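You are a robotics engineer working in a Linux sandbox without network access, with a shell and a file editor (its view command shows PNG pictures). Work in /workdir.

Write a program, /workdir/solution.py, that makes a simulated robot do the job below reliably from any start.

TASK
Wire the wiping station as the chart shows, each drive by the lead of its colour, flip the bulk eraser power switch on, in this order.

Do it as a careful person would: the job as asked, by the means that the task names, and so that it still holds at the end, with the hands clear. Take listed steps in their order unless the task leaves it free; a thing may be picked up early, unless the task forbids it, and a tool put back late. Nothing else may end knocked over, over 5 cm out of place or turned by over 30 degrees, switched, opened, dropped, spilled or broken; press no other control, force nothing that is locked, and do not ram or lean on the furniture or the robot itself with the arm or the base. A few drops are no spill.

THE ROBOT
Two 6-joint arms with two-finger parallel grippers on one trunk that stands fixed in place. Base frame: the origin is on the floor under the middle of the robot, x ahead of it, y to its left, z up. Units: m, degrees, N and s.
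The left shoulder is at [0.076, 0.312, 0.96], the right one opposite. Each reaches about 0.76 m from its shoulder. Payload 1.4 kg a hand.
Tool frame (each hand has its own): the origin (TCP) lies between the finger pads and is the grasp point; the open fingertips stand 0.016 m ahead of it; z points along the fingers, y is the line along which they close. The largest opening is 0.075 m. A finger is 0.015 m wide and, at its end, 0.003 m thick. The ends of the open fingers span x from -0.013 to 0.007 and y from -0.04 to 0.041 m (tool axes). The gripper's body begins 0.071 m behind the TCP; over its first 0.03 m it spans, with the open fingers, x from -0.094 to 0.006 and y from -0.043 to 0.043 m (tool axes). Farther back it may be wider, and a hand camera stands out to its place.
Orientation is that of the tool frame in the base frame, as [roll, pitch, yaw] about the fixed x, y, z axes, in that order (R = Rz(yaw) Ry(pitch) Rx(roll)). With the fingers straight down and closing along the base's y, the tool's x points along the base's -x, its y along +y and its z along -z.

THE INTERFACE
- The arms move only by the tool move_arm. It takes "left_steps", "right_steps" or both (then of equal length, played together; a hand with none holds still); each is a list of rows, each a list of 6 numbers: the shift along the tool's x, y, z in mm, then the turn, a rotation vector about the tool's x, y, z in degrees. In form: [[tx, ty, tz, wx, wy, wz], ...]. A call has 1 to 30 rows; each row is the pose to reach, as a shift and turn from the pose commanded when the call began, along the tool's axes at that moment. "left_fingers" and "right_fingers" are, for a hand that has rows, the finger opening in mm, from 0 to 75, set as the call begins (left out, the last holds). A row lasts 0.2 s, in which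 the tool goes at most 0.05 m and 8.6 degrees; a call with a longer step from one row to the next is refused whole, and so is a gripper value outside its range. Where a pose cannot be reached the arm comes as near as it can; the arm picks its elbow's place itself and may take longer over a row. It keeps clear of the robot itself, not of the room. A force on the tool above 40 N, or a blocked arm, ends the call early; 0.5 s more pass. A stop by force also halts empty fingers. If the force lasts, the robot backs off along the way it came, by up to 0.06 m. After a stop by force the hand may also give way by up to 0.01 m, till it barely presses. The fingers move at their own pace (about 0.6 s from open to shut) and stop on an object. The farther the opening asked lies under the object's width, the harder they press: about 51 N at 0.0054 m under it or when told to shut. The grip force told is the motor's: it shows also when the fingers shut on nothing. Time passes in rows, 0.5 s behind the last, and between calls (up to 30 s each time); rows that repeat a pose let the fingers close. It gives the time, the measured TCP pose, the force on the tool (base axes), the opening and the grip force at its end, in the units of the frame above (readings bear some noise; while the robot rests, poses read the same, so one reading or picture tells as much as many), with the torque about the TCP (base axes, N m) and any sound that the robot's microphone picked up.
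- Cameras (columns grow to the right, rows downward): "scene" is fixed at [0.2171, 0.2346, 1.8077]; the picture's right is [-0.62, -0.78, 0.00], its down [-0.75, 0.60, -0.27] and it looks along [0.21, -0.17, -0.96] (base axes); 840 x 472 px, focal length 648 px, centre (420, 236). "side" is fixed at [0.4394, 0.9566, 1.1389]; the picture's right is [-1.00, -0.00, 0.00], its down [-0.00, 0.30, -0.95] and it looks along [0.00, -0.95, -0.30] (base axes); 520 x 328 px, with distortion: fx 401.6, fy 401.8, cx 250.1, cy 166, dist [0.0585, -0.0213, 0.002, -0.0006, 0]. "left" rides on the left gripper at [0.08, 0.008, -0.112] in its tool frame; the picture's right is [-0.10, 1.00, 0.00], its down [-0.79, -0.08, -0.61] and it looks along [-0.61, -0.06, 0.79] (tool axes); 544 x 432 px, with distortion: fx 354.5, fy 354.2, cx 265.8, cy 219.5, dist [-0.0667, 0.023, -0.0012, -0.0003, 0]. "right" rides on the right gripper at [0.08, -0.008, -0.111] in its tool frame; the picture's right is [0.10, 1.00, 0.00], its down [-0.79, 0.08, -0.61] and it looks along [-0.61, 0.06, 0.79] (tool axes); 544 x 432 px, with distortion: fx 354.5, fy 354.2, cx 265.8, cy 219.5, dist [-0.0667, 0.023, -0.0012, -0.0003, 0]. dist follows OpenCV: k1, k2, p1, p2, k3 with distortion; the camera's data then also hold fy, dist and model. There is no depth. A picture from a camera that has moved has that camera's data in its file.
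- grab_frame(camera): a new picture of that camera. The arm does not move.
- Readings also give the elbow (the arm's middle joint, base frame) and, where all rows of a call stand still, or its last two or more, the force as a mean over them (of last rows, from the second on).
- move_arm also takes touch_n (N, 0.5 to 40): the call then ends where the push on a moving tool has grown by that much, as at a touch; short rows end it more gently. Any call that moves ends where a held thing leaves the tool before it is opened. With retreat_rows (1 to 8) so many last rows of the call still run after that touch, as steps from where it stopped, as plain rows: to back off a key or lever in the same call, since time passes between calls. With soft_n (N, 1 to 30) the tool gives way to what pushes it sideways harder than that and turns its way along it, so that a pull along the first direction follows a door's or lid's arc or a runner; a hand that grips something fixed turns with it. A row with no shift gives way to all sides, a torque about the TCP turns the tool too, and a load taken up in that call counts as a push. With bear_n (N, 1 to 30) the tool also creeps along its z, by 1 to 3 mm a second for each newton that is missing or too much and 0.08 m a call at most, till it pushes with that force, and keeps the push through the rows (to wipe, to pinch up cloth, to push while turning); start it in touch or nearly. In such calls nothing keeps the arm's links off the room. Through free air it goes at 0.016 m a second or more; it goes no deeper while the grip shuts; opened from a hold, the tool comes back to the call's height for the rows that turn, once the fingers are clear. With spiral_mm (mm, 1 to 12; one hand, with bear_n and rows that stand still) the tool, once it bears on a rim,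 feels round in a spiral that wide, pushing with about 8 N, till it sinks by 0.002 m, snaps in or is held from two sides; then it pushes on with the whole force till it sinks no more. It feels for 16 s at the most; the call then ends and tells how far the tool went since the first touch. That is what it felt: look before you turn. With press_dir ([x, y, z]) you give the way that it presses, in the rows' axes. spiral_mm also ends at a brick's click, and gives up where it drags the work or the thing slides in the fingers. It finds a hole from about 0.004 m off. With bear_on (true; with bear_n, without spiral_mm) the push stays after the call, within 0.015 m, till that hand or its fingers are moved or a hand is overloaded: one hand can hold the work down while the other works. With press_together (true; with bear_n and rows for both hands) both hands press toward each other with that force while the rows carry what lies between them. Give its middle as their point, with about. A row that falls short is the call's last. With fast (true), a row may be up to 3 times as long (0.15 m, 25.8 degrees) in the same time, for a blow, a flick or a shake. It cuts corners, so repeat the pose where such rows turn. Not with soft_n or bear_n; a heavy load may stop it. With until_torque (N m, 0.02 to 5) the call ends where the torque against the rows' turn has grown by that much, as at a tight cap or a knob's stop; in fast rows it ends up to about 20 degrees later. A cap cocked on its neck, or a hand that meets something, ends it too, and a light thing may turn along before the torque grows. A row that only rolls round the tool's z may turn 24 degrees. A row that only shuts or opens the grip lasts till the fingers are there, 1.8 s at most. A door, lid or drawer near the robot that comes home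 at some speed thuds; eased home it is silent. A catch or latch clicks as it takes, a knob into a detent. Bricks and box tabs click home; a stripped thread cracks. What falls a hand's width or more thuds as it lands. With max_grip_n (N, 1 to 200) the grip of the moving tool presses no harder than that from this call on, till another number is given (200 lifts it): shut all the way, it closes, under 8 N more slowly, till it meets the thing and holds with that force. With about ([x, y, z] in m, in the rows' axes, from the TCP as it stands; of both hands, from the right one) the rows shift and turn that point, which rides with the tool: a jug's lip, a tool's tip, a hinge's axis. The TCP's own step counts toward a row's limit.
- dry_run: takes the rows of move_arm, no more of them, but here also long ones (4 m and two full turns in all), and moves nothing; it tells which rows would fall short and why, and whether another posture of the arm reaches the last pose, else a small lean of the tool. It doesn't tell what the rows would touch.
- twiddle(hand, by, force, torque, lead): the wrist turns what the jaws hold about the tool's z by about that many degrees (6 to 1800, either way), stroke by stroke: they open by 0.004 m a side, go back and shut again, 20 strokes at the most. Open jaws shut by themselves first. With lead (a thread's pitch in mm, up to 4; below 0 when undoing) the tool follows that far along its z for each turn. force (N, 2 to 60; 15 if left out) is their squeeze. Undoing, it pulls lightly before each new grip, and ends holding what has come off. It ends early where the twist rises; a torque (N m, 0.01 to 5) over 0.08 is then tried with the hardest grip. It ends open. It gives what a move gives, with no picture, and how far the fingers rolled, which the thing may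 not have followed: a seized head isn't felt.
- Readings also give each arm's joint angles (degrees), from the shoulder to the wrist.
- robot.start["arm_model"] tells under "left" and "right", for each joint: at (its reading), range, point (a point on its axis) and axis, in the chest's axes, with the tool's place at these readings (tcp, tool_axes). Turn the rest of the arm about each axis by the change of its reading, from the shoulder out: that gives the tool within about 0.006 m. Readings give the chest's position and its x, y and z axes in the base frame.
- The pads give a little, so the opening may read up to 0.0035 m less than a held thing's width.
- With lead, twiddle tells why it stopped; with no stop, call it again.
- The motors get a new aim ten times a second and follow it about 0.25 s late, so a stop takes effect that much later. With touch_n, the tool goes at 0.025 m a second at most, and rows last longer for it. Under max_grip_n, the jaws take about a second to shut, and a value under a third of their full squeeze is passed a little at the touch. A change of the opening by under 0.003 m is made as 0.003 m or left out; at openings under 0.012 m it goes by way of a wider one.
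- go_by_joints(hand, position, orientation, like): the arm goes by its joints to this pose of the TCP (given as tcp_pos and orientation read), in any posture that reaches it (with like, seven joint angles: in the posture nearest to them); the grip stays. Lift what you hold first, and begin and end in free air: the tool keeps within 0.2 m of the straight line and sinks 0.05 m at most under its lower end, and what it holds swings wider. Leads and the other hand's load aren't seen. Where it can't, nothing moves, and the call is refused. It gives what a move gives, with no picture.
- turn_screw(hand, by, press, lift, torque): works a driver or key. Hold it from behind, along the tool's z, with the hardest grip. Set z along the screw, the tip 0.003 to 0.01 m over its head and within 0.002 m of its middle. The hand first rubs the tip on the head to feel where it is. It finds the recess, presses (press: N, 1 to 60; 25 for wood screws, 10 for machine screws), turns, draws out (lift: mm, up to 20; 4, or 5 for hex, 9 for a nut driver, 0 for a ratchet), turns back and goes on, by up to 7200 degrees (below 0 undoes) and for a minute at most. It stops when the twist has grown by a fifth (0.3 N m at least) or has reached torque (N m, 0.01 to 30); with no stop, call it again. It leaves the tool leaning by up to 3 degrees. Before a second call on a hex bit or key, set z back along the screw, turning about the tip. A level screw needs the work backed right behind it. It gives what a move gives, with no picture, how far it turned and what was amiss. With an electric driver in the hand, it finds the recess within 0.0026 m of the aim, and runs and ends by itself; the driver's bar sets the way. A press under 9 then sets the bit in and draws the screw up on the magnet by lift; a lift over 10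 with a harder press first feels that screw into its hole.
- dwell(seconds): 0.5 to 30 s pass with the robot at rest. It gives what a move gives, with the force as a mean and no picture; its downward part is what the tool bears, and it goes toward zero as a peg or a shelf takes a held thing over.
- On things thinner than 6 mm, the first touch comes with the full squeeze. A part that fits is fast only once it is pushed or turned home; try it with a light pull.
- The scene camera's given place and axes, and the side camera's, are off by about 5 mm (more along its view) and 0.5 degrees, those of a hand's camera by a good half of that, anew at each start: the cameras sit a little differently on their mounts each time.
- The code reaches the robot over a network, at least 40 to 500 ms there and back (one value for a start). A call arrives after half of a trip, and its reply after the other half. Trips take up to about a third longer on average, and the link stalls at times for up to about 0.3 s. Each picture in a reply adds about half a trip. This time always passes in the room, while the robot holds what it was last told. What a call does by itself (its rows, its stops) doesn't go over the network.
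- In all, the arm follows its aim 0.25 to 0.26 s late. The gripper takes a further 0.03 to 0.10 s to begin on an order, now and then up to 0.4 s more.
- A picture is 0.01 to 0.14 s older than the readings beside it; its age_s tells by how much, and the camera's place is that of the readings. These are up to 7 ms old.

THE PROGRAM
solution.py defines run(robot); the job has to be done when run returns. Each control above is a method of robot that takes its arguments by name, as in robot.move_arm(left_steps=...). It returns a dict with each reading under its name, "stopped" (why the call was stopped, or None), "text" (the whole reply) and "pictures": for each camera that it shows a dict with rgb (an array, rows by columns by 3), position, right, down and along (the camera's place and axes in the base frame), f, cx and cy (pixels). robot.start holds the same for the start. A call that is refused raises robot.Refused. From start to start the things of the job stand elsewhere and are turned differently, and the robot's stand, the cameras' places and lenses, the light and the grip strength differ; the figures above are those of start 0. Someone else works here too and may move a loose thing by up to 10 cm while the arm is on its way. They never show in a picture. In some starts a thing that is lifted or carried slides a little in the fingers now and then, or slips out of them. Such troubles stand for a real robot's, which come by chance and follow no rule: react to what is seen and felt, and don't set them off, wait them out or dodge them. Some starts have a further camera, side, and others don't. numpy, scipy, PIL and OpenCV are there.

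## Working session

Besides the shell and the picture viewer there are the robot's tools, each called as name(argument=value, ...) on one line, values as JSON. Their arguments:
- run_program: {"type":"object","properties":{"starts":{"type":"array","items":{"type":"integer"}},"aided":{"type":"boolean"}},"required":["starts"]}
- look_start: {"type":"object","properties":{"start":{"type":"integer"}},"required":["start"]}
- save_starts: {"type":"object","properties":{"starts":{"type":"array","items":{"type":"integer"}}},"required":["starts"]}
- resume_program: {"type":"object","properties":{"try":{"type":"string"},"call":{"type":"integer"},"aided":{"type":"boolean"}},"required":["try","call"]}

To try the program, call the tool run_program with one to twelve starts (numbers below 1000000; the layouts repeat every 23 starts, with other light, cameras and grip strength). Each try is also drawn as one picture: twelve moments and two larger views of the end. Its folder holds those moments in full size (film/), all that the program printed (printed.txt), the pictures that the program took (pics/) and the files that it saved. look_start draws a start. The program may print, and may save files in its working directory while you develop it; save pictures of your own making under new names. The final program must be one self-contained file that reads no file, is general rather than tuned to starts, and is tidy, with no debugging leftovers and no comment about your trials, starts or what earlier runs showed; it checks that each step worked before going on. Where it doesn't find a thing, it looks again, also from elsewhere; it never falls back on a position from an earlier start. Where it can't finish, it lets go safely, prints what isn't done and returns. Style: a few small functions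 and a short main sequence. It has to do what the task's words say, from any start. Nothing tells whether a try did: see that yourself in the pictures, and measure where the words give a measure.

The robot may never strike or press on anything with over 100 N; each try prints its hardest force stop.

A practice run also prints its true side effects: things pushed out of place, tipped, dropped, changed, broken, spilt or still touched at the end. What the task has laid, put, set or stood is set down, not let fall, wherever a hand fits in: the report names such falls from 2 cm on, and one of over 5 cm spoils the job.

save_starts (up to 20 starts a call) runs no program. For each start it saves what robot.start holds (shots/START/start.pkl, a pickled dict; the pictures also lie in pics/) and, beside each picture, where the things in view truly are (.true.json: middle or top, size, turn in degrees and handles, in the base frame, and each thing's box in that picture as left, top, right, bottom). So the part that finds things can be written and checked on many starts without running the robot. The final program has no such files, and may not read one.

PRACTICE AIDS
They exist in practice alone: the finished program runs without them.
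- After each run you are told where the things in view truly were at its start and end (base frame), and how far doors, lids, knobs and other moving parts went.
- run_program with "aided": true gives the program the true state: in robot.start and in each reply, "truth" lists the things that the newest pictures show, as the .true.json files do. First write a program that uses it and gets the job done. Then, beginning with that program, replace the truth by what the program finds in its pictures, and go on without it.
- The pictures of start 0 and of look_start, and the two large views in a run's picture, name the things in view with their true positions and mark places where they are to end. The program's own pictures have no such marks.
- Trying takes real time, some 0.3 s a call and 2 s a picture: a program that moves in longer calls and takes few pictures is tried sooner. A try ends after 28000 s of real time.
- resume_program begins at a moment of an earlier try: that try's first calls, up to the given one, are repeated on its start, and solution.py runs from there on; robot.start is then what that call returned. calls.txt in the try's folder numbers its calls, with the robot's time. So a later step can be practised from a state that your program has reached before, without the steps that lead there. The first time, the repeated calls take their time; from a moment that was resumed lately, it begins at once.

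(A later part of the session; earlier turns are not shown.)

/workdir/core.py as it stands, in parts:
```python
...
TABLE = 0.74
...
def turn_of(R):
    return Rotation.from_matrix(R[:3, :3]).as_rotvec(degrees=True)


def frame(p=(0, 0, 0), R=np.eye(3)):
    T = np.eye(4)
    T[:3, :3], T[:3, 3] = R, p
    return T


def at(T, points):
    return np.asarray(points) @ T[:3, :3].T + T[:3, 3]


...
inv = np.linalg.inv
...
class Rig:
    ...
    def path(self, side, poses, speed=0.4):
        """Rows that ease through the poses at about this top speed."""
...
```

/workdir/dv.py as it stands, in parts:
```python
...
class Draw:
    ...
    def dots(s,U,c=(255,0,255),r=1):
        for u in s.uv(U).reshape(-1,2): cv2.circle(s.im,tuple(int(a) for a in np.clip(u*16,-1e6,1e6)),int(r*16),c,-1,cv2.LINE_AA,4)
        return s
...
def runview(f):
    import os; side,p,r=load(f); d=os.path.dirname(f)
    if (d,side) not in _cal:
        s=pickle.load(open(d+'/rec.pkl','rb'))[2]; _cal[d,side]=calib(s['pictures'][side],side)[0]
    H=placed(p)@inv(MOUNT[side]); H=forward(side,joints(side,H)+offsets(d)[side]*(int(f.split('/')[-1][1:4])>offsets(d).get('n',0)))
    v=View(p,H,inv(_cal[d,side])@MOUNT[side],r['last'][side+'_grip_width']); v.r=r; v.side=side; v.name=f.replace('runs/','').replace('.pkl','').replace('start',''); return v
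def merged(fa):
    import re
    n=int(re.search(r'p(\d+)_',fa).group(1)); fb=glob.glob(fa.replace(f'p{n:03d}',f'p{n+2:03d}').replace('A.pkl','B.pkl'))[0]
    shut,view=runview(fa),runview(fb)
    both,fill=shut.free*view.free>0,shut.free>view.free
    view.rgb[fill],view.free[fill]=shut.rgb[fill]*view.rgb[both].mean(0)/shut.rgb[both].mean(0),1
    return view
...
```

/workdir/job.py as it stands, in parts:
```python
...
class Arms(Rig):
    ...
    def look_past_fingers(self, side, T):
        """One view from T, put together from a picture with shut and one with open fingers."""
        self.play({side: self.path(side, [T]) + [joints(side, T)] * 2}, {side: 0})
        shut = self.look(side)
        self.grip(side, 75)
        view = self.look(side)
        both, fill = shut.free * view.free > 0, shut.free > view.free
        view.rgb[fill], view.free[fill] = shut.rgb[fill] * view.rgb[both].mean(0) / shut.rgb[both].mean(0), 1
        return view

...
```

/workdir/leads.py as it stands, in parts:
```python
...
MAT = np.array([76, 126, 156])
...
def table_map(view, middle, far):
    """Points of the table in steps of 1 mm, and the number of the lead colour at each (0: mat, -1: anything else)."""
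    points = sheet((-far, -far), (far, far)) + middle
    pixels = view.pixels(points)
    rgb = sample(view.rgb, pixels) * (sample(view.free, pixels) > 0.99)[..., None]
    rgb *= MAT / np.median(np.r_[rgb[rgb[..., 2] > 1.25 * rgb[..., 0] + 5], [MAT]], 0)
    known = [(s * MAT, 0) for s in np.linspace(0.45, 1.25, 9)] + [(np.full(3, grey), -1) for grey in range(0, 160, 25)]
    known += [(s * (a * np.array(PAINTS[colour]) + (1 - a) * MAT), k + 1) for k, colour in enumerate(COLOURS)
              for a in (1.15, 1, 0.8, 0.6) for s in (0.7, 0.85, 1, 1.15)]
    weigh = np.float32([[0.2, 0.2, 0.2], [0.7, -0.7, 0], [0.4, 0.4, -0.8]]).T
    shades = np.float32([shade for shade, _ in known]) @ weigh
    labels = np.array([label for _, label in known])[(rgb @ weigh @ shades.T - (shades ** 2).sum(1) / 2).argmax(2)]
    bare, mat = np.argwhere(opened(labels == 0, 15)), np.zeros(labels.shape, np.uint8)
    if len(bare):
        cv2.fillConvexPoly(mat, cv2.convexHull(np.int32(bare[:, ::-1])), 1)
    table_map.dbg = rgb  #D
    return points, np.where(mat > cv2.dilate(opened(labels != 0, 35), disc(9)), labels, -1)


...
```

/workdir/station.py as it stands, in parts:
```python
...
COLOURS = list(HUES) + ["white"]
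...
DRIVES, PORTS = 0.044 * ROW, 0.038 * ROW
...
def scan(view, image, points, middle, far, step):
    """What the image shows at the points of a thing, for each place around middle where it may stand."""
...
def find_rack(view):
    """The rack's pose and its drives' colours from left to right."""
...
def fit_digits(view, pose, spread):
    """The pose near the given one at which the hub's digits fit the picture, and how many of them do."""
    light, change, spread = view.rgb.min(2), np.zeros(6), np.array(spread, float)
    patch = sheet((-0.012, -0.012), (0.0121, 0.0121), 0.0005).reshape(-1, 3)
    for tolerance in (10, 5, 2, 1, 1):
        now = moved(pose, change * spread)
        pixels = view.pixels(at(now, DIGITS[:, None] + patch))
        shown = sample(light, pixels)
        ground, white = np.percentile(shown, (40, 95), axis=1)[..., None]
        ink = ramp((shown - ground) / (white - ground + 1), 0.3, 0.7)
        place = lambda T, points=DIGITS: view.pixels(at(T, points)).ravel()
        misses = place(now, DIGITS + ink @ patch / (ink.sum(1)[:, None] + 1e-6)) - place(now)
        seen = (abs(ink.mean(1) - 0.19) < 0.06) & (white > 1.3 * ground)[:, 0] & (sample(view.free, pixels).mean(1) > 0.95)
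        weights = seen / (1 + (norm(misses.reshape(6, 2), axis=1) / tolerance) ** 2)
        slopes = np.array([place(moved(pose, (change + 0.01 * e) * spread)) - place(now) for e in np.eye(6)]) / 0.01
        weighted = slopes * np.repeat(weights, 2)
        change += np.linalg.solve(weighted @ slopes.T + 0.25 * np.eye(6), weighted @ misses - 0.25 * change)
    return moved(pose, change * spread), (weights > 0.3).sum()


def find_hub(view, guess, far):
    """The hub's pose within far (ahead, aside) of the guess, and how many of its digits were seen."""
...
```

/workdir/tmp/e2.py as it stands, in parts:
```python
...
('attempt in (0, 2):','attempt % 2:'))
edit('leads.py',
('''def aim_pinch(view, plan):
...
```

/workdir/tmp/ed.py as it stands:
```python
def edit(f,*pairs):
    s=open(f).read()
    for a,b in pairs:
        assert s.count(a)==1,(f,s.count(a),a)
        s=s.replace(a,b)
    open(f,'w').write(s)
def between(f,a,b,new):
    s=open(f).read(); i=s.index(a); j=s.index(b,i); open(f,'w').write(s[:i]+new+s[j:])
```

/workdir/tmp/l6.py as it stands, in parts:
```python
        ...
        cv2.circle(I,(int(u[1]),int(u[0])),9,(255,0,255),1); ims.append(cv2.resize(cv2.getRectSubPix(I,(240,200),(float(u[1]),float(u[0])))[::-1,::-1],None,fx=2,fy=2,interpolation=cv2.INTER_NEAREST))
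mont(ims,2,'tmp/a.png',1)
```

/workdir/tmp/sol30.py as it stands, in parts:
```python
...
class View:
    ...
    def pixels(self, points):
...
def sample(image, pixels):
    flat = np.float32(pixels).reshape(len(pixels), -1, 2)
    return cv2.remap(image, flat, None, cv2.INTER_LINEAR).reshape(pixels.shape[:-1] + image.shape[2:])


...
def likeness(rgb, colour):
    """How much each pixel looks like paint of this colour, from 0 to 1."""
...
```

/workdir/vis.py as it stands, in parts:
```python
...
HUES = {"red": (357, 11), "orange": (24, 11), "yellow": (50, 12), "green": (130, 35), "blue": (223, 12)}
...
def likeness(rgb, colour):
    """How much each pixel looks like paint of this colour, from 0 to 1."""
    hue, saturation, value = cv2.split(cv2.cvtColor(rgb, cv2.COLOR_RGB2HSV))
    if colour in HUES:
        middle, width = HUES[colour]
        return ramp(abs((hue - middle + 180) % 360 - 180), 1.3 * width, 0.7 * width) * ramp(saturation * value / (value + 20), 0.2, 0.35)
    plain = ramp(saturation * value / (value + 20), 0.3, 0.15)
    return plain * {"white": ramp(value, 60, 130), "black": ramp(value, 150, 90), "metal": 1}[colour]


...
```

```bash
cd /workdir; grep -h "^survey" runs/032_start*/log.txt runs/028_start*/log.txt | cut -c1-230
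```

```text
survey left [0.5817 0.0608 0.8517] [-0.0505 -1.6795  4.9848] ['red', 'yellow', 'green', 'blue', 'white', 'orange'] 1.0814809989861522 [-0.0984  0.0056 -0.0755] [ 0.0215 -1.6794  0.0953] 6
survey right [0.5767 0.0449 0.8285] [-1.5041  2.7137  3.7612] ['red', 'yellow', 'green', 'blue', 'white', 'orange'] 1.0609759146715438 [-0.0984  0.0057 -0.0755] [-1.6189  2.6467 -1.2124] 6
survey left [0.5831 0.0645 0.8518] [-0.6576 -2.0472 -1.1217] ['red', 'yellow', 'green', 'blue', 'white', 'orange'] 0.8570723026932369 [-0.12    0.0179 -0.0755] [-0.7093 -2.0269  1.9078] 6
survey right [0.5839 0.0693 0.8584] [ 2.9685 -1.7247 -5.5513] ['red', 'yellow', 'green', 'blue', 'white', 'orange'] 1.0899971692623982 [-0.1217  0.0176 -0.0755] [ 2.9197 -1.8026 -2.5438] 6
survey left [0.5716 0.068  0.8346] [2.1113 1.4835 7.3216] ['red', 'yellow', 'green', 'blue', 'white', 'orange'] 1.0015432028672102 [-0.1129  0.0072 -0.0755] [2.0118 1.6137 0.0096] 6
survey right [0.5687 0.0506 0.8324] [1.1251 3.2531 6.2349] ['red', 'yellow', 'green', 'blue', 'white', 'orange'] 0.930533995566763 [-0.113   0.0069 -0.0755] [ 0.9089  3.3163 -1.1641] 4
survey right [0.5629 0.0917 0.8317] [1.167  2.8424 6.3107] ['orange', 'red', 'yellow', 'green', 'blue', 'white'] 0.8202661366285867 [-0.1126 -0.0365 -0.0755] [ 0.98    2.9102 -1.0879] 2
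survey right [0.5682 0.054  0.834 ] [1.4895 2.4612 6.7871] ['red', 'yellow', 'green', 'blue', 'white', 'orange'] 0.8038808367319289 [-0.1118  0.0076 -0.0755] [ 1.3238  2.5523 -0.7421] 3
survey right [0.5662 0.0506 0.832 ] [1.1898 3.6656 6.3405] ['red', 'yellow', 'green', 'blue', 'white', 'orange'] 0.9140074556800174 [-0.113   0.0069 -0.0755] [ 0.9463  3.7324 -1.0923] 2
survey left [0.5708 0.0679 0.8344] [2.1496 1.4564 7.3312] ['red', 'yellow', 'green', 'blue', 'white', 'orange'] 1.0254800051575317 [-0.1127  0.0071 -0.0755] [2.0515 1.5889 0.0202] 6
survey right [0.5684 0.0497 0.8323] [1.1418 3.0041 5.9747] ['red', 'yellow', 'green', 'blue', 'white', 'orange'] 0.868139349498319 [-0.1123  0.0066 -0.0755] [ 0.9477  3.0682 -1.2506] 2
survey right [0.5624 0.0921 0.8316] [1.1983 3.2486 6.4318] ['orange', 'red', 'yellow', 'green', 'blue', 'white'] 0.7904585790101549 [-0.1153 -0.0368 -0.0755] [ 0.9487  3.3283 -2.2384] 1
survey right [0.5691 0.0536 0.8338] [1.3765 3.4008 6.6932] ['red', 'yellow', 'green', 'blue', 'white', 'orange'] 0.82885190784494 [-0.1131  0.007  -0.0755] [ 1.1387  3.4828 -1.0241] 3
survey right [0.5659 0.0509 0.8321] [1.1297 2.9774 6.3664] ['red', 'yellow', 'green', 'blue', 'white', 'orange'] 0.9443384169893149 [-0.1124  0.0072 -0.0755] [ 0.9326  3.0424 -1.0515] 3
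survey left [0.5711 0.0681 0.8346] [2.1473 1.272  7.3935] ['red', 'yellow', 'green', 'blue', 'white', 'orange'] 1.0143369602639234 [-0.1126  0.0072 -0.0755] [2.0607 1.4068 0.0618] 6
survey right [0.5689 0.0498 0.832 ] [1.2229 3.2664 6.1851] ['red', 'yellow', 'green', 'blue', 'white', 'orange'] 0.8571057719360071 [-0.1129  0.007  -0.0755] [ 1.0082  3.3355 -1.1425] 2
survey right [0.5616 0.0919 0.8322] [1.2315 2.2583 6.1679] ['orange', 'red', 'yellow', 'green', 'blue', 'white'] 0.8296960437868968 [-0.1119 -0.0371 -0.0755] [ 1.0874  2.3302 -1.0102] 2
survey right [0.5679 0.0537 0.8344] [1.4265 1.8793 6.7064] ['red', 'yellow', 'green', 'blue', 'white', 'orange'] 0.7310142809735108 [-0.1112  0.0079 -0.0755] [ 1.3045  1.968  -0.7565] 2
survey right [0.5659 0.0509 0.8315] [1.1102 3.3249 6.4657] ['red', 'yellow', 'green', 'blue', 'white', 'orange'] 0.9472333412422723 [-0.1129  0.0071 -0.0755] [ 0.8848  3.3893 -1.1542] 2
survey left [0.5628 0.0704 0.8461] [-1.3739 -1.8139 15.8926] ['red', 'yellow', 'green', 'blue', 'white', 'orange'] 0.3452203528034075 [-0.1166  0.0088 -0.0755] [-1.2163 -1.916   6.5929] 5
survey left [0.5542 0.0638 0.8333] [-2.9835  2.0923 -0.5353] ['red', 'yellow', 'green', 'blue', 'white', 'orange'] 1.1290218810476527 [-0.0971 -0.0165 -0.0755] [-2.87    2.2495  5.5441] 6
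survey right [0.5642 0.0707 0.8492] [-2.0615 -1.5275  1.4676] ['red', 'yellow', 'green', 'blue', 'white', 'orange'] 0.9505392248515835 [-0.0978 -0.0162 -0.0755] [-2.1413 -1.4164  7.6221] 6
survey left [0.5942 0.0567 0.8609] [-1.0796 -3.2831 10.6281] ['red', 'yellow', 'green', 'blue', 'white', 'orange'] 1.10974978637889 [-0.1238  0.0228 -0.0755] [-1.006  -3.3041  8.1107] 6
survey right [0.5878 0.058  0.8472] [ 3.1202 -0.0111  5.8911] ['red', 'yellow', 'green', 'blue', 'white', 'orange'] 0.9824707453620433 [-0.1235  0.0227 -0.0755] [3.1176 0.057  3.2964] 6
survey left [0.5644 0.0477 0.8414] [-3.0907  1.0181  6.7286] ['red', 'yellow', 'green', 'blue', 'white', 'orange'] 1.0820613190403618 [-0.1145  0.0156 -0.0755] [-3.0673  1.0823  9.1416] 5
survey right [0.5686 0.0553 0.8448] [-0.8234  0.4269  7.0294] ['red', 'yellow', 'green', 'blue', 'white', 'orange'] 0.9932253524055336 [-0.1144  0.0155 -0.0755] [-0.8136  0.4417  9.4075] 6
survey left [0.5693 0.0425 0.8587] [-0.4572 -2.8193 -4.5645] ['red', 'yellow', 'green', 'blue', 'white', 'orange'] 1.0219014425615045 [-0.112   0.0156 -0.0755] [-0.69   -2.7734  4.982 ] 6
survey right [0.5639 0.0407 0.8456] [ 2.554  -0.2476 -8.9517] ['red', 'yellow', 'green', 'blue', 'white', 'orange'] 1.0271164915289919 [-0.1114  0.0161 -0.0755] [ 2.5248 -0.4574  0.6312] 6
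survey left [0.5851 0.0488 0.8547] [-1.1276 -1.7923  3.588 ] ['red', 'yellow', 'green', 'blue', 'white', 'orange'] 1.0828268769483924 [-0.1161  0.0277 -0.0755] [-1.0991 -1.8109  1.7879] 6
survey right [0.5758 0.0872 0.8538] [ 2.749  -0.9856  7.6502] ['red', 'yellow', 'green', 'blue', 'white', 'orange'] 0.9948570553784121 [-0.1159  0.0277 -0.0755] [ 2.7638 -0.9445  6.0027] 6
survey left [0.5683 0.0742 0.8449] [-0.002  -0.1181  4.3199] ['red', 'yellow', 'green', 'blue', 'white', 'orange'] 1.0110336663053012 [-0.1175  0.021  -0.0755] [-0.0054 -0.1184  8.8511] 5
survey right [0.5645 0.0857 0.8547] [ 2.5152 -0.5908  4.4824] ['red', 'yellow', 'green', 'blue', 'white', 'orange'] 1.0381779404507208 [-0.1177  0.0211 -0.0755] [ 2.491  -0.6895  8.8733] 6
survey left [0.5856 0.0454 0.8363] [0.0566 0.8755 1.3449] ['red', 'yellow', 'green', 'blue', 'white', 'orange'] 1.0521906652423973 [-0.1109  0.0326 -0.0755] [0.0849 0.8758 4.9928] 6
survey right [0.5819 0.0274 0.8403] [ 3.1231  0.6968 -4.1238] ['red', 'yellow', 'green', 'blue', 'white', 'orange'] 0.9914056453547336 [-0.1105  0.0328 -0.0755] [ 3.1461  0.5973 -0.4138] 6
survey left [0.5602 0.0612 0.8477] [-2.7086 -0.4213  1.3411] ['red', 'yellow', 'green', 'blue', 'white', 'orange'] 1.115566876227192 [-0.0942  0.0143 -0.0755] [-2.7109 -0.4186  1.5487] 6
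survey right [0.5595 0.0731 0.8445] [ 1.699   0.6681 -0.0049] ['red', 'yellow', 'green', 'blue', 'white', 'orange'] 0.9919536453350226 [-0.0938  0.0144 -0.0755] [1.6992 0.6641 0.1803] 6
survey left [0.561  0.0216 0.8472] [ 0.0242 -0.5384  1.1179] ['red', 'yellow', 'green', 'blue', 'white', 'orange'] 1.1260172850520251 [-0.1166  0.0277 -0.0755] [-0.0017 -0.5397  6.8832] 6
survey right [0.5652 0.0436 0.8558] [-0.8274 -2.5189  5.4465] ['red', 'yellow', 'green', 'blue', 'white', 'orange'] 0.9160184884870273 [-0.116   0.0277 -0.0755] [-0.9515 -2.4767 11.2048] 6
survey left [0.5906 0.0489 0.8427] [ 1.1505  0.4591 -1.4756] ['red', 'yellow', 'green', 'blue', 'white', 'orange'] 1.0534209203312639 [-0.1038 -0.0027 -0.0755] [ 1.1254  0.5194 -7.5863] 6
survey right [0.5929 0.0614 0.8501] [-1.7764 -1.2616  3.3663] ['red', 'yellow', 'green', 'blue', 'white', 'orange'] 1.1501591952379306 [-0.1041 -0.0027 -0.0755] [-1.7084 -1.3543 -2.6452] 6
survey left [0.5651 0.0619 0.8382] [-0.3544  1.2317  0.7709] ['red', 'yellow', 'green', 'blue', 'white', 'orange'] 1.1373508554619007 [-0.1172  0.0015 -0.0755] [-0.2627  1.2556  9.1459] 5
survey right [0.5637 0.0713 0.8461] [ 5.5128  1.2208 -1.2044] ['red', 'yellow', 'green', 'blue', 'white', 'orange'] 0.9971597188105633 [-0.1178  0.0016 -0.0755] [5.5905 0.8173 7.0748] 6
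survey left [0.5852 0.0337 0.8588] [-3.7434 -2.9842 -4.6141] ['red', 'yellow', 'green', 'blue', 'white', 'orange'] 1.184926147795458 [-0.1025 -0.0052 -0.0755] [-3.8941 -2.7814  1.4477] 6
survey right [0.5913 0.0502 0.8494] [ 0.435  -1.0075 -6.232 ] ['red', 'yellow', 'green', 'blue', 'white', 'orange'] 1.012290588220328 [-0.1027 -0.0052 -0.0755] [ 0.3813 -1.0288 -0.2005] 6
survey left [0.5662 0.0628 0.8338] [ 1.2756  1.9922 -8.0819] ['red', 'yellow', 'green', 'blue', 'white', 'orange'] 0.9876177441546634 [-0.0954 -0.0047 -0.0755] [ 1.3764  1.9236 -2.19  ] 6
survey right [0.5644 0.0695 0.8449] [ 1.5441  0.7858 -4.8421] ['red', 'yellow', 'green', 'blue', 'white', 'orange'] 1.1020959550638616 [-0.0958 -0.0044 -0.0755] [1.5825 0.7067 0.94  ] 6
survey left [0.5877 0.0444 0.8393] [1.2063 0.8745 4.0889] ['red', 'yellow', 'green', 'blue', 'white', 'orange'] 1.128157154816655 [-0.1064  0.0185 -0.0755] [ 1.1348  0.9674 -4.9766] 6
survey right [0.5866 0.0556 0.8413] [0.1104 0.4498 8.422 ] ['red', 'yellow', 'green', 'blue', 'white', 'orange'] 0.9945357959488793 [-0.1056  0.0185 -0.0755] [ 0.0761  0.4578 -0.5592] 6
survey left [0.5802 0.0479 0.8536] [-0.4383 -1.7009  6.3211] ['red', 'yellow', 'green', 'blue', 'white', 'orange'] 1.1187153273220631 [-0.1037  0.0235 -0.0755] [-0.3591 -1.7198  1.0437] 6
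survey right [0.5769 0.0491 0.8371] [-1.203   1.0377  7.525 ] ['red', 'yellow', 'green', 'blue', 'white', 'orange'] 0.973753246897162 [-0.103   0.0233 -0.0755] [-1.2447  0.9851  2.4455] 6
survey left [0.581  0.0442 0.8521] [-1.1013 -0.9319  6.3332] ['red', 'yellow', 'green', 'blue', 'white', 'orange'] 1.0021478741073884 [-0.1136  0.019  -0.0755] [-1.0409 -0.9999 -0.7557] 6
survey right [0.582  0.0512 0.8427] [-0.6726  0.3149  7.7736] ['red', 'yellow', 'green', 'blue', 'white', 'orange'] 1.0959616543698676 [-0.1135  0.0189 -0.0755] [-0.6886  0.2743  0.8634] 6
survey left [0.5559 0.046  0.839 ] [0.1419 0.8097 0.3463] ['red', 'yellow', 'green', 'blue', 'white', 'orange'] 1.0543264611566616 [-0.1024  0.0092 -0.0755] [0.1782 0.8042 5.3589] 6
survey right [0.5537 0.0702 0.8606] [ 4.0338 -1.4138  2.4796] ['red', 'yellow', 'green', 'blue', 'white', 'orange'] 1.0127645249731565 [-0.1032  0.0089 -0.0755] [ 3.9666 -1.6028  7.7804] 6
survey left [0.5823 0.0809 0.842 ] [ 0.6418 -0.3777 10.7324] ['red', 'yellow', 'green', 'blue', 'white', 'orange'] 0.8640378683294183 [-0.1023  0.0142 -0.0755] [ 0.6589 -0.3438  5.2443] 6
survey right [0.5827 0.0827 0.8592] [ 1.9002 -2.1352  9.5613] ['red', 'yellow', 'green', 'blue', 'white', 'orange'] 1.0297170058115885 [-0.1035  0.0148 -0.0755] [ 2.0008 -2.0377  3.936 ] 6
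survey left [0.595  0.0737 0.8521] [ 0.0385 -1.4876  8.8046] ['red', 'yellow', 'green', 'blue', 'white', 'orange'] 1.1318078134854948 [-0.1227  0.0264 -0.0755] [ 0.0422 -1.4894  8.542 ] 6
survey right [0.59   0.0613 0.8435] [2.7865 0.5714 3.5927] ['red', 'yellow', 'green', 'blue', 'white', 'orange'] 1.015582719457934 [-0.1221  0.0268 -0.0755] [2.7877 0.5787 3.3497] 6
survey left [0.5748 0.078  0.8432] [ 2.3702 -0.8997  2.7018] ['red', 'yellow', 'green', 'blue', 'white', 'orange'] 1.0847880304023583 [-0.1019  0.0235 -0.0755] [ 2.3802 -0.8769  1.7448] 6
survey right [0.5767 0.0697 0.8432] [-2.1204 -0.0634  4.9689] ['red', 'yellow', 'green', 'blue', 'white', 'orange'] 0.9974655918078308 [-0.1034  0.0231 -0.0755] [-2.1213 -0.0816  4.051 ] 6
survey left [0.5611 0.0221 0.8475] [-0.0794 -0.5468  1.1274] ['red', 'yellow', 'green', 'blue', 'white', 'orange'] 1.129332056436196 [-0.1166  0.0278 -0.0755] [-0.1057 -0.5426  6.855 ] 6
survey right [0.5666 0.0444 0.8554] [-0.5309 -1.6444  5.9229] ['red', 'yellow', 'green', 'blue', 'white', 'orange'] 1.0690333510848893 [-0.117   0.0277 -0.0755] [-0.6137 -1.6205 11.7492] 6
```

```bash
cd /workdir; sed -n 70,95p dv.py; cat > tmp/r60.py <<'E'
import sys; sys.path.insert(0,'/workdir')
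from dv import *
from station import *
ims=[]
for f in ['runs/032_start60/p023_rfindA.pkl','runs/032_start60/p019_rfindA.pkl']:
    f=glob.glob(f.replace('p023','p02[23]').replace('p019','p01[89]'))[0]
    v=merged(f)
    ims.append(Draw(v,1).im)
    m=np.dstack([likeness(v.rgb,c) for c in COLOURS])
    pal=np.array([(0,0,255),(0,128,255),(0,255,255),(0,200,0),(255,0,0),(255,255,255)])
    ims.append((m@pal).clip(0,255).astype('u1')[::-1,::-1])
cv2.imwrite('tmp/a.png',np.vstack([np.hstack(ims[:2]),np.hstack(ims[2:])]))
E
python3 tmp/r60.py
```

```text
def merged(fa):
    import re
    n=int(re.search(r'p(\d+)_',fa).group(1)); fb=glob.glob(fa.replace(f'p{n:03d}',f'p{n+2:03d}').replace('A.pkl','B.pkl'))[0]
    shut,view=runview(fa),runview(fb)
    both,fill=shut.free*view.free>0,shut.free>view.free
    view.rgb[fill],view.free[fill]=shut.rgb[fill]*view.rgb[both].mean(0)/shut.rgb[both].mean(0),1
    return view
def recs(d):
    F=open(d+'/rec.pkl','rb')
    while 1:
        try: yield pickle.load(F)
        except EOFError: return
def posed(r,k): return frame(r[k+'_tcp_pos'],Rotation.from_euler('xyz',r[k+'_orientation'],degrees=True).as_matrix())
def commands(d):
    """call number -> (side -> list of commanded poses), reply"""
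    aim={}; out={}
    for n,(name,k,r) in enumerate(recs(d)):
        rows={}
        if name=='go_by_joints': aim[k['hand']]=frame(k['position'],Rotation.from_euler('xyz',k['orientation'],degrees=True).as_matrix())
        for s in SIDES:
            if s+'_steps' in k:
                rows[s]=[aim[s]@frame(np.array(x[:3])/1000,rot(x[3:])) for x in k[s+'_steps']]; aim[s]=rows[s][-1]
        out[n]=rows,r
    return out
```

View /workdir/tmp/a.png

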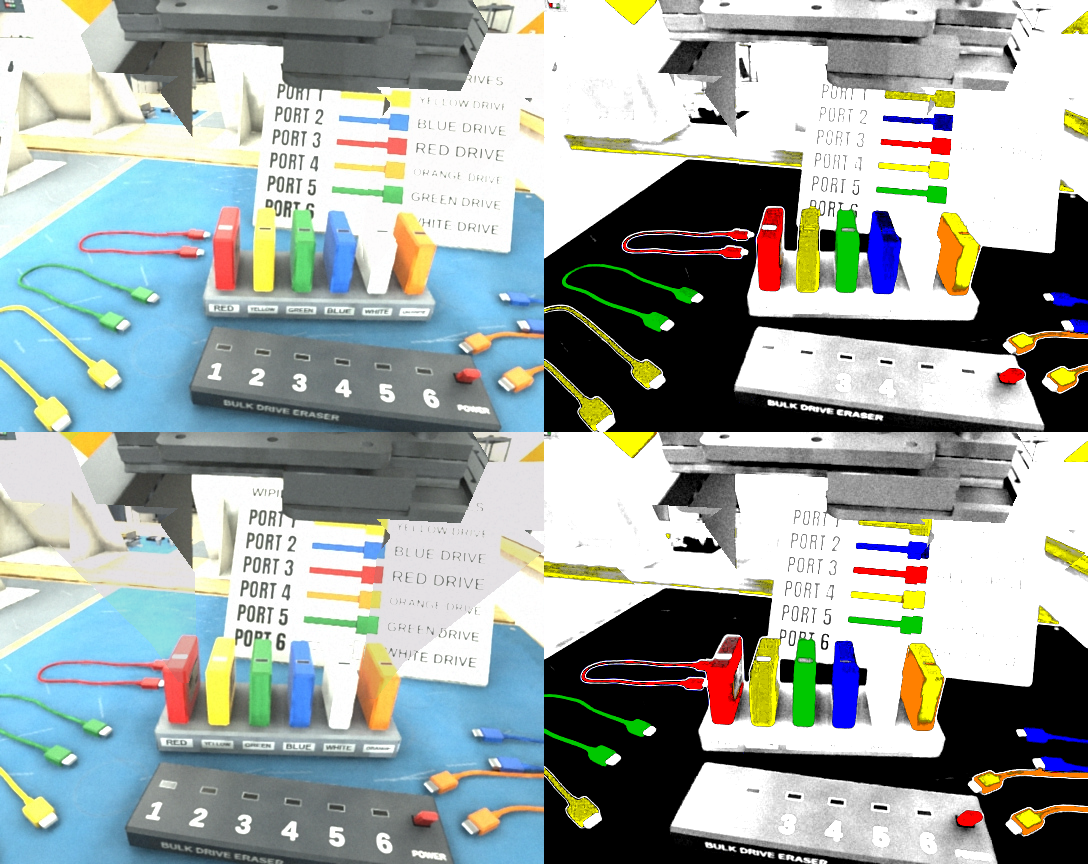

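```bash
cd /workdir; cat > tmp/hue.py <<'E'
import sys; sys.path.insert(0,'/workdir')
from dv import *
from station import *
ORD=['red','yellow','green','blue','white','orange']
rows=[]
for d in sorted(glob.glob('runs/032_start*')+glob.glob('runs/028_start*')+glob.glob('runs/026_start*')):
  for s in 'lr':
    fs=sorted(glob.glob(d+f'/p0[0-3]*_{s}findB.pkl'))
    if not fs: continue
    f=fs[0]; v=runview(f)
    rack,order,q=find_rack(v)
    if order!=ORD or q<.7: continue
    out=[]
    for k in (1,5):
        pts=np.array([[x,y,0] for x in range(14,46,3) for y in (-5,0,5)])/1000
        px=v.pixels(at(rack,DRIVES[k]+pts)); ok=sample(v.free,px[None])[0]>.9
        c=np.median(sample(v.rgb,px[None])[0][ok],0) if ok.any() else np.zeros(3)
        out+=[*c,cv2.cvtColor(np.float32(c)[None,None],cv2.COLOR_RGB2HSV)[0,0,0]]
    rows.append((d[-2:]+s,out))
for n,o in sorted(rows,key=lambda r:r[1][5]): print(n,np.round(o).astype(int))
E
python3 tmp/hue.py
```

```text
21r [242 222  96  52   0   0   0   0]
48r [209 185  74  49   0   0   0   0]
49r [254 244 100  56   0   0   0   0]
51r [249 229 105  52   0   0   0   0]
52r [188 171  66  52   0   0   0   0]
57l [255 236  89  53   0   0   0   0]
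57r [254 244 101  56   0   0   0   0]
58r [209 185  70  50   0   0   0   0]
59r [245 222 100  50   0   0   0   0]
60r [254 254 142  60   0   0   0   0]
62r [255 252 120  59   0   0   0   0]
63r [254 240  90  55   0   0   0   0]
67r [244 222  92  51   0   0   0   0]
68r [254 239 107  54   0   0   0   0]
80l [234 214  78  53   0   0   0   0]
80r [254 254 108  60   0   0   0   0]
22r [188 168  69  50 182 104  46  25]
53l [188 172  58  53 186 112  56  26]
54l [  0   0   0   0 202 117  54  26]
61l [  0   0   0   0 213 125  57  26]
22l [  0   0   0   0 227 127  57  25]
66r [223 198  84  49 225 128  62  24]
47r [216 210  94  57 206 130  63  28]
55l [  0   0   0   0 222 130  56  27]
31r [222 202  89  51 221 132  63  26]
66l [  0   0   0   0 228 133  61  26]
59l [227 206  80  51 227 133  61  26]
55r [234 208  88  49 233 134  57  26]
63l [230 203  70  50 238 136  60  26]
47l [  0   0   0   0 234 137  64  26]
32r [239 209  88  48 239 138  64  25]
32l [  0   0   0   0 244 138  66  24]
20l [  0   0   0   0 238 139  61  26]
61r [234 216  95  52 232 139  63  27]
31l [  0   0   0   0 231 139  65  27]
15l [  0   0   0   0 241 140  66  25]
16r [231 210  90  51 230 141  71  26]
60l [  0   0   0   0 231 142  71  27]
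18r [240 212  87  49 241 144  70  26]
53r [234 223  90  55 230 145  72  28]
19l [242 216  78  50 244 145  71  26]
67l [251 220  76  49 249 146  73  25]
49l [252 228  86  52 248 146  66  26]
56r [230 214  91  53 234 147  73  28]
17r [236 226 101  55 228 148  77  28]
54r [246 226  95  52 243 149  71  27]
36l [227 225 108  59 223 149  80  29]
58l [  0   0   0   0 253 150  76  25]
18l [232 217  80  54 234 150  79  27]
50l [252 225  82  51 253 150  72  26]
17l [245 221  91  50 249 150  75  26]
23l [235 218  88  53 239 151  76  28]
15r [255 225  94  49 254 151  71  26]
56l [  0   0   0   0 246 151  75  27]
21l [246 224  92  51 244 153  85  26]
51l [236 228 107  57 234 154  88  27]
19r [  0   0   0   0 254 156  79  26]
52l [254 235  87  53 254 156  74  27]
64r [254 236  92  53 253 158  74  28]
20r [255 250 126  58 255 159  75  28]
23r [251 234 102  53 249 160  80  28]
16l [250 233 101  53 251 162  91  27]
36r [254 243 126  55 255 163  84  28]
62l [  0   0   0   0 252 166  90  28]
46r [254 242 106  55 252 167  88  29]
64l [254 241  94  55 252 170  93  29]
65l [255 254 111  60 254 173  93  30]
46l [255 255 110  60 254 182  92  33]
65r [255 255 121  60 254 183  96  33]
48l [254 254 120  60 254 183  93  34]
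68l [255 255 125  60 254 185  98  34]
```

```bash
cd /workdir; cp leads.py old/leads_032.py; cp vis.py old/vis_032.py; cp station.py old/station_032.py; cp core.py old/core_032.py
python3 - <<'E'
import sys; sys.path.insert(0,'tmp')
from ed import *
edit('vis.py',("""        middle, width = HUES[colour]
""","""        middle, width = HUES[colour]
        glaring = (rgb[..., 0] > 248) & (hue > 24) & (hue < 62)
        hue[glaring] = np.interp(hue[glaring], (24, 46, 52, 62), (24, 30, 48, 56))
"""),('''from 0 to 1."""
    hue, sat''','''from 0 to 1. Glare shifts orange toward yellow."""
    hue, sat'''))
edit('leads.py',("""    rgb *= MAT / np.median(np.r_[rgb[rgb[..., 2] > 1.25 * rgb[..., 0] + 5], [MAT]], 0)
""","""    gain = MAT / np.median(np.r_[rgb[rgb[..., 2] > 1.25 * rgb[..., 0] + 5], [MAT]], 0)
    rgb *= gain
"""),("np.float32([shade for shade, _ in known]) @ weigh","np.float32([np.minimum(shade, 255 * gain) for shade, _ in known]) @ weigh"))
edit('station.py',("""        seen = (abs(ink.mean(1) - 0.19) < 0.06) & (white > 1.3 * ground)[:, 0] & (sample(view.free, pixels).mean(1) > 0.95)
""","""        inked = (0.13 < ink.mean(1)) & (ink.mean(1) < 0.25 + 0.05 * (white[:, 0] > 250))
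        seen = inked & (white > 1.3 * ground)[:, 0] & (sample(view.free, pixels).mean(1) > 0.95)
"""))
E
cat > tmp/r60b.py <<'E'
import sys; sys.path.insert(0,'/workdir')
from dv import *
from station import *
for f in sorted(glob.glob('runs/032_start60/p*findA.pkl')):
    v=merged(f); rack,order,q=find_rack(v); hub,n=find_hub(v,rack@frame([-0.105,0,-0.0755]),(0.04,0.07))
    print(f[-16:],round(q,2),''.join(c[0] for c in order),n,(inv(rack)@hub)[:3,3])
E
python3 tmp/r60b.py
cat > tmp/tm.py <<'E'
import sys; sys.path.insert(0,'/workdir'); sys.path.insert(0,'/workdir/old')
from dv import *
import leads, leads_032
from station import *
res=[]
pal=np.array([(60,60,60),(0,0,255),(0,128,255),(0,255,255),(0,200,0),(255,0,0),(255,255,255),(0,0,0)],'u1')
for d in sorted(glob.glob('runs/032_start*')+glob.glob('runs/028_start*')):
  for s in 'lr':
    fs=sorted(glob.glob(d+f'/p*_{s}pick_leadA.pkl'))[:1]
    for f in fs:
        v=merged(f); mid=[.52,.04+(.23 if s=='l' else -.23),.743]
        a=leads_032.table_map(v,mid,.25)[1]; b=leads.table_map(v,mid,.25)[1]
        m=np.median(v.rgb[v.rgb[...,2]>1.25*v.rgb[...,0]+5],0)
        res.append((m.sum(),d[-2:]+s,m,(a!=b).sum(),np.hstack([leads.table_map.dbg.clip(0,255).astype('u1')[...,::-1],pal[a],pal[b]])))
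res.sort(key=lambda r:-r[0])
for r in res: print(r[1],r[2].round(),r[3],end=' | ')
cv2.imwrite('tmp/a.png',np.vstack([r[4][100:420] for r in res[:4]]))
E
python3 tmp/tm.py
```

```text
/p005_lfindA.pkl 1.0 rygbwo 6 [-0.1129  0.0072 -0.0755]
/p018_rfindA.pkl 0.97 rygbwo 6 [-0.113   0.0073 -0.0755]
/p022_rfindA.pkl 0.8 rygbow 6 [-0.1116  0.0067 -0.0755]
/p026_rfindA.pkl 0.85 rygbwo 6 [-0.1117  0.0077 -0.0755]
/p030_rfindA.pkl 0.95 rygbwo 4 [-0.1131  0.0069 -0.0755]
/p035_lfindA.pkl 1.02 rygbwo 6 [-0.1128  0.0071 -0.0755]
/p044_rfindA.pkl 0.9 rygbwo 6 [-0.1123  0.0068 -0.0755]
/p048_rfindA.pkl 0.76 rygbow 6 [-0.1119  0.0071 -0.0755]
/p052_rfindA.pkl 0.86 rygbwo 6 [-0.1129  0.0073 -0.0755]
/p056_rfindA.pkl 0.99 rygbwo 4 [-0.1127  0.0072 -0.0755]
/p061_lfindA.pkl 1.01 rygbwo 6 [-0.1127  0.0072 -0.0755]
/p070_rfindA.pkl 0.89 rygbwo 6 [-0.1125  0.0072 -0.0755]
/p074_rfindA.pkl 0.85 orygbw 6 [-0.112  -0.037  -0.0755]
/p078_rfindA.pkl 0.65 orygbw 6 [-0.1107 -0.0357 -0.0755]
/p082_rfindA.pkl 0.99 rygbwo 3 [-0.1133  0.007  -0.0755]
68l [104. 169. 211.] 0 | 48l [ 98. 161. 198.] 0 | 46l [ 98. 158. 194.] 0 | 56l [ 96. 154. 188.] 0 | 65r [ 90. 143. 179.] 0 | 65l [ 87. 142. 175.] 0 | 64l [ 85. 142. 176.] 0 | 57r [ 86. 133. 164.] 0 | 57l [ 81. 133. 167.] 0 | 58l [ 82. 131. 168.] 0 | 51l [ 77. 130. 168.] 0 | 62l [ 81. 131. 160.] 0 | 67l [ 81. 129. 158.] 0 | 49l [ 78. 129. 159.] 0 | 52l [ 80. 127. 158.] 0 | 49r [ 77. 124. 155.] 0 | 80l [ 74. 124. 158.] 0 | 55l [ 75. 124. 154.] 0 | 62r [ 79. 122. 150.] 0 | 51r [ 75. 121. 154.] 0 | 47l [ 73. 120. 152.] 0 | 66l [ 71. 119. 153.] 0 | 63l [ 73. 118. 145.] 0 | 59l [ 70. 116. 144.] 0 | 50l [ 69. 114. 145.] 0 | 46r [ 67. 112. 141.] 0 | 56r [ 68. 111. 140.] 0 | 54r [ 67. 110. 140.] 0 | 63r [ 71. 110. 133.] 0 | 68r [ 68. 108. 138.] 0 | 66r [ 64. 105.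 139.] 0 | 59r [ 65. 105. 133.] 0 | 47r [ 58. 103. 135.] 0 | 67r [ 64. 103. 129.] 0 | 80r [ 65. 102. 128.] 0 | 53r [ 59. 102. 133.] 0 | 61l [ 60. 103. 130.] 0 | 58r [ 60.  99. 129.] 0 | 48r [ 60. 100. 126.] 0 | 61r [ 59.  98. 127.] 0 | 50r [ 61.  98. 123.] 0 | 54l [ 61.  99. 121.] 0 | 64r [ 61.  98. 122.] 0 | 53l [ 52.  92. 122.] 0 | 55r [ 55.  89. 114.] 0 | 52r [ 50.  85. 106.] 0 | 
```

View /workdir/tmp/a.png

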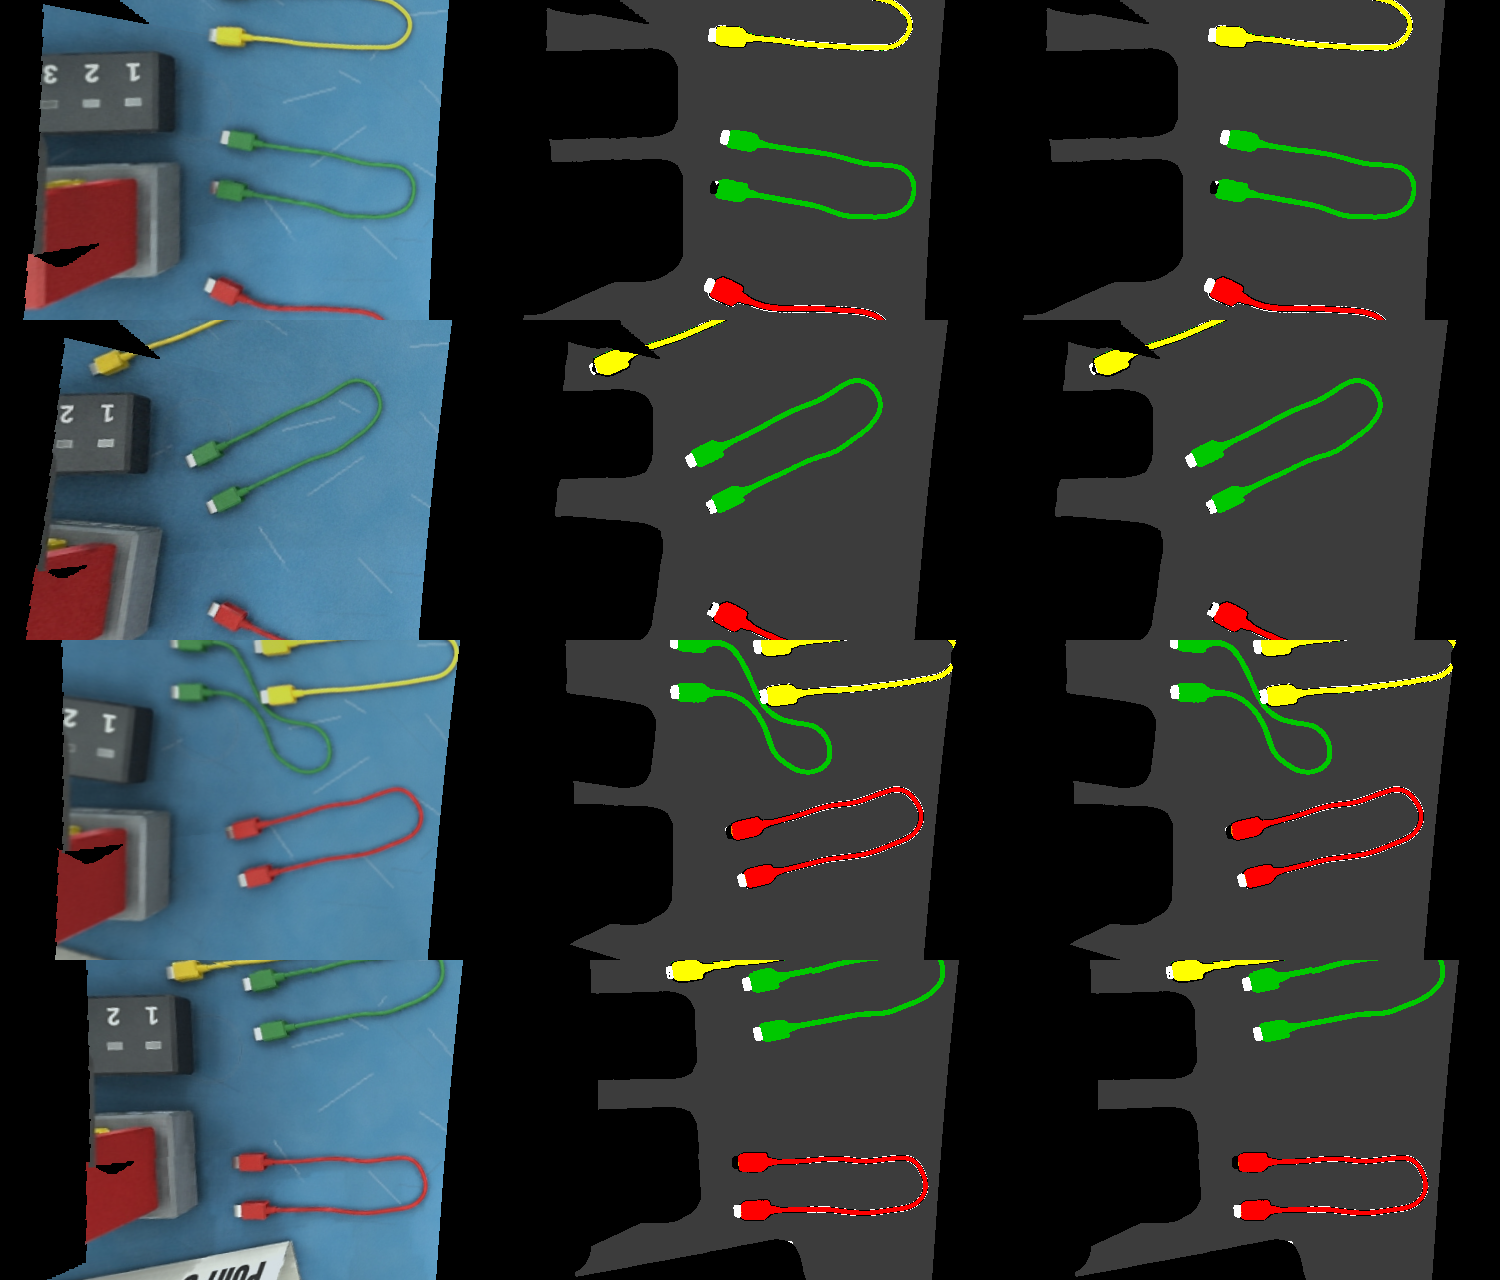

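```bash
cd /workdir; ls old; python3 - <<'E'
import sys; sys.path.insert(0,'tmp')
from ed import *
edit('job.py',("""        view.rgb[fill], view.free[fill] = shut.rgb[fill] * view.rgb[both].mean(0) / shut.rgb[both].mean(0), 1
""","""        gain = np.where(shut.rgb[fill] > 250, 1, view.rgb[both].mean(0) / shut.rgb[both].mean(0))
        view.rgb[fill], view.free[fill] = shut.rgb[fill] * gain, 1
"""))
edit('dv.py',("shut.rgb[fill]*view.rgb[both].mean(0)/shut.rgb[both].mean(0),1","shut.rgb[fill]*np.where(shut.rgb[fill]>250,1,view.rgb[both].mean(0)/shut.rgb[both].mean(0)),1"))
E
python3 tmp/r60b.py; sed -i "s#sys.path.insert(0,'/workdir/old')#sys.path.append('/workdir/old')#" tmp/tm.py; python3 tmp/tm.py
```

```text
chart.py
core.py
core_032.py
devx.py
dv.py
job.py
job_024.py
job_025.py
job_026.py
job_028.py
job_028b.py
job_032.py
leads.py
leads_026.py
leads_032.py
plug.py
station.py
station_032.py
vis.py
vis_032.py
/p005_lfindA.pkl 1.0 rygbwo 6 [-0.1129  0.0072 -0.0755]
/p018_rfindA.pkl 0.97 rygbwo 6 [-0.113   0.0072 -0.0755]
/p022_rfindA.pkl 0.8 rygbow 6 [-0.1116  0.0067 -0.0755]
/p026_rfindA.pkl 0.85 rygbwo 6 [-0.1118  0.0077 -0.0755]
/p030_rfindA.pkl 0.96 rygbwo 4 [-0.113   0.0068 -0.0755]
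/p035_lfindA.pkl 1.02 rygbwo 6 [-0.1128  0.0071 -0.0755]
/p044_rfindA.pkl 0.9 rygbwo 6 [-0.1124  0.0069 -0.0755]
/p048_rfindA.pkl 0.76 rygbow 6 [-0.1118  0.0071 -0.0755]
/p052_rfindA.pkl 0.86 rygbwo 6 [-0.1131  0.0072 -0.0755]
/p056_rfindA.pkl 0.99 rygbwo 4 [-0.1126  0.0071 -0.0755]
/p061_lfindA.pkl 1.01 rygbwo 6 [-0.1127  0.0072 -0.0755]
/p070_rfindA.pkl 0.89 rygbwo 6 [-0.1126  0.0072 -0.0755]
/p074_rfindA.pkl 0.86 orygbw 6 [-0.1119 -0.0371 -0.0755]
/p078_rfindA.pkl 0.65 orygbw 6 [-0.1108 -0.0357 -0.0755]
/p082_rfindA.pkl 0.99 rygbwo 3 [-0.1133  0.007  -0.0755]
68l [104. 169. 211.] 0 | 48l [ 98. 161. 198.] 0 | 46l [ 98. 158. 194.] 0 | 56l [ 96. 154. 188.] 0 | 65r [ 90. 143. 179.] 6 | 65l [ 87. 142. 175.] 0 | 64l [ 85. 142. 176.] 0 | 57r [ 86. 133. 164.] 0 | 57l [ 81. 133. 167.] 0 | 58l [ 82. 131. 168.] 0 | 51l [ 77. 130. 168.] 0 | 62l [ 81. 131. 160.] 0 | 67l [ 81. 129. 158.] 0 | 49l [ 78. 129. 159.] 0 | 52l [ 80. 127. 158.] 0 | 49r [ 77. 124. 155.] 0 | 80l [ 74. 124. 158.] 0 | 55l [ 75. 124. 154.] 0 | 62r [ 79. 122. 150.] 0 | 51r [ 75. 121. 154.] 0 | 47l [ 73. 120. 152.] 0 | 66l [ 71. 119. 153.] 0 | 63l [ 73. 118. 145.] 0 | 59l [ 70. 116. 144.] 0 | 50l [ 69. 114. 145.] 0 | 46r [ 67. 112. 141.] 0 | 56r [ 68. 111. 140.] 0 | 54r [ 67. 110. 140.] 0 | 63r [ 71. 110. 133.] 0 | 68r [ 68. 108. 138.] 0 | 66r [ 64. 105. 139.] 0 | 59r [ 65. 105. 133.] 0 | 47r [ 58. 103. 135.] 0 | 67r [ 64. 103. 129.] 0 | 80r [ 65. 102. 128.] 0 | 53r [ 59. 102. 133.] 0 | 61l [ 60. 103. 130.] 0 | 58r [ 60.  99. 129.] 0 | 48r [ 60. 100. 126.] 0 | 61r [ 59.  98. 127.] 0 | 50r [ 61.  98. 123.] 0 | 54l [ 61.  99. 121.] 0 | 64r [ 61.  98. 122.] 0 | 53l [ 52.  92. 122.] 0 | 55r [ 55.  89. 114.] 0 | 52r [ 50.  85. 106.] 0 | 
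```

```bash
cd /workdir; cat > tmp/r60c.py <<'E'
import sys; sys.path.insert(0,'/workdir')
from dv import *
from station import *
ims=[]
for f in ['p022','p074','p078']:
    view=merged(glob.glob(f'runs/032_start60/{f}*')[0])
    maps = np.dstack([cv2.blur(likeness(view.rgb, colour), (5, 5)) * view.free for colour in COLOURS])
    spots = np.array([[-26, 0, -60], [-26, 0, -30], [-23, -6, 0], [-23, 6, 0], [45, -6, 0], [45, 6, 0]]) / 1000
    shown, pose = scan(view, maps, DRIVES[:, None] + spots, frame([0.58, 0.04, TABLE + 0.105]), (0.08, 0.12), 0.007)
    shown = shown.mean(2)
    best = (shown.max(1) @ [1, 1, 1, 1, 1, 0.3]).argmax()
    print(shown[best].round(2), pose(best)[:3,3], turn_of(pose(best)))
    d=Draw(view,1).dots(view.pixels(at(pose(best),DRIVES[:,None]+spots)),r=2)
    pal=np.array([(0,0,255),(0,128,255),(0,255,255),(0,200,0),(255,0,0),(255,255,255)])
    ims.append(np.hstack([d.im,(maps@pal).clip(0,255).astype('u1')[::-1,::-1]])[130:400])
cv2.imwrite('tmp/a.png',np.vstack(ims))
E
python3 tmp/r60c.py
```

```text
[[0.69 0.   0.   0.   0.   0.17]
 [0.   0.   0.77 0.   0.   0.19]
 [0.   0.   0.   0.64 0.   0.26]
 [0.   0.   0.   0.   0.47 0.45]
 [0.   0.2  0.   0.   0.   0.79]
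 [0.   0.08 0.06 0.   0.   0.7 ]] [0.549 0.046 0.845] [0. 0. 6.]
[[0.   0.   0.   0.   0.   0.  ]
 [0.76 0.   0.   0.   0.02 0.14]
 [0.   0.   0.77 0.   0.   0.16]
 [0.   0.   0.   0.56 0.   0.27]
 [0.   0.   0.   0.   0.43 0.49]
 [0.   0.27 0.   0.   0.   0.71]] [0.542 0.088 0.845] [0. 0. 6.]
[[0.06 0.   0.   0.   0.   0.11]
 [0.64 0.   0.   0.   0.   0.  ]
 [0.   0.   0.64 0.   0.   0.17]
 [0.   0.   0.   0.64 0.   0.26]
 [0.   0.   0.   0.   0.39 0.32]
 [0.   0.05 0.   0.   0.   0.88]] [0.549 0.088 0.845] [0. 0. 3.]
```

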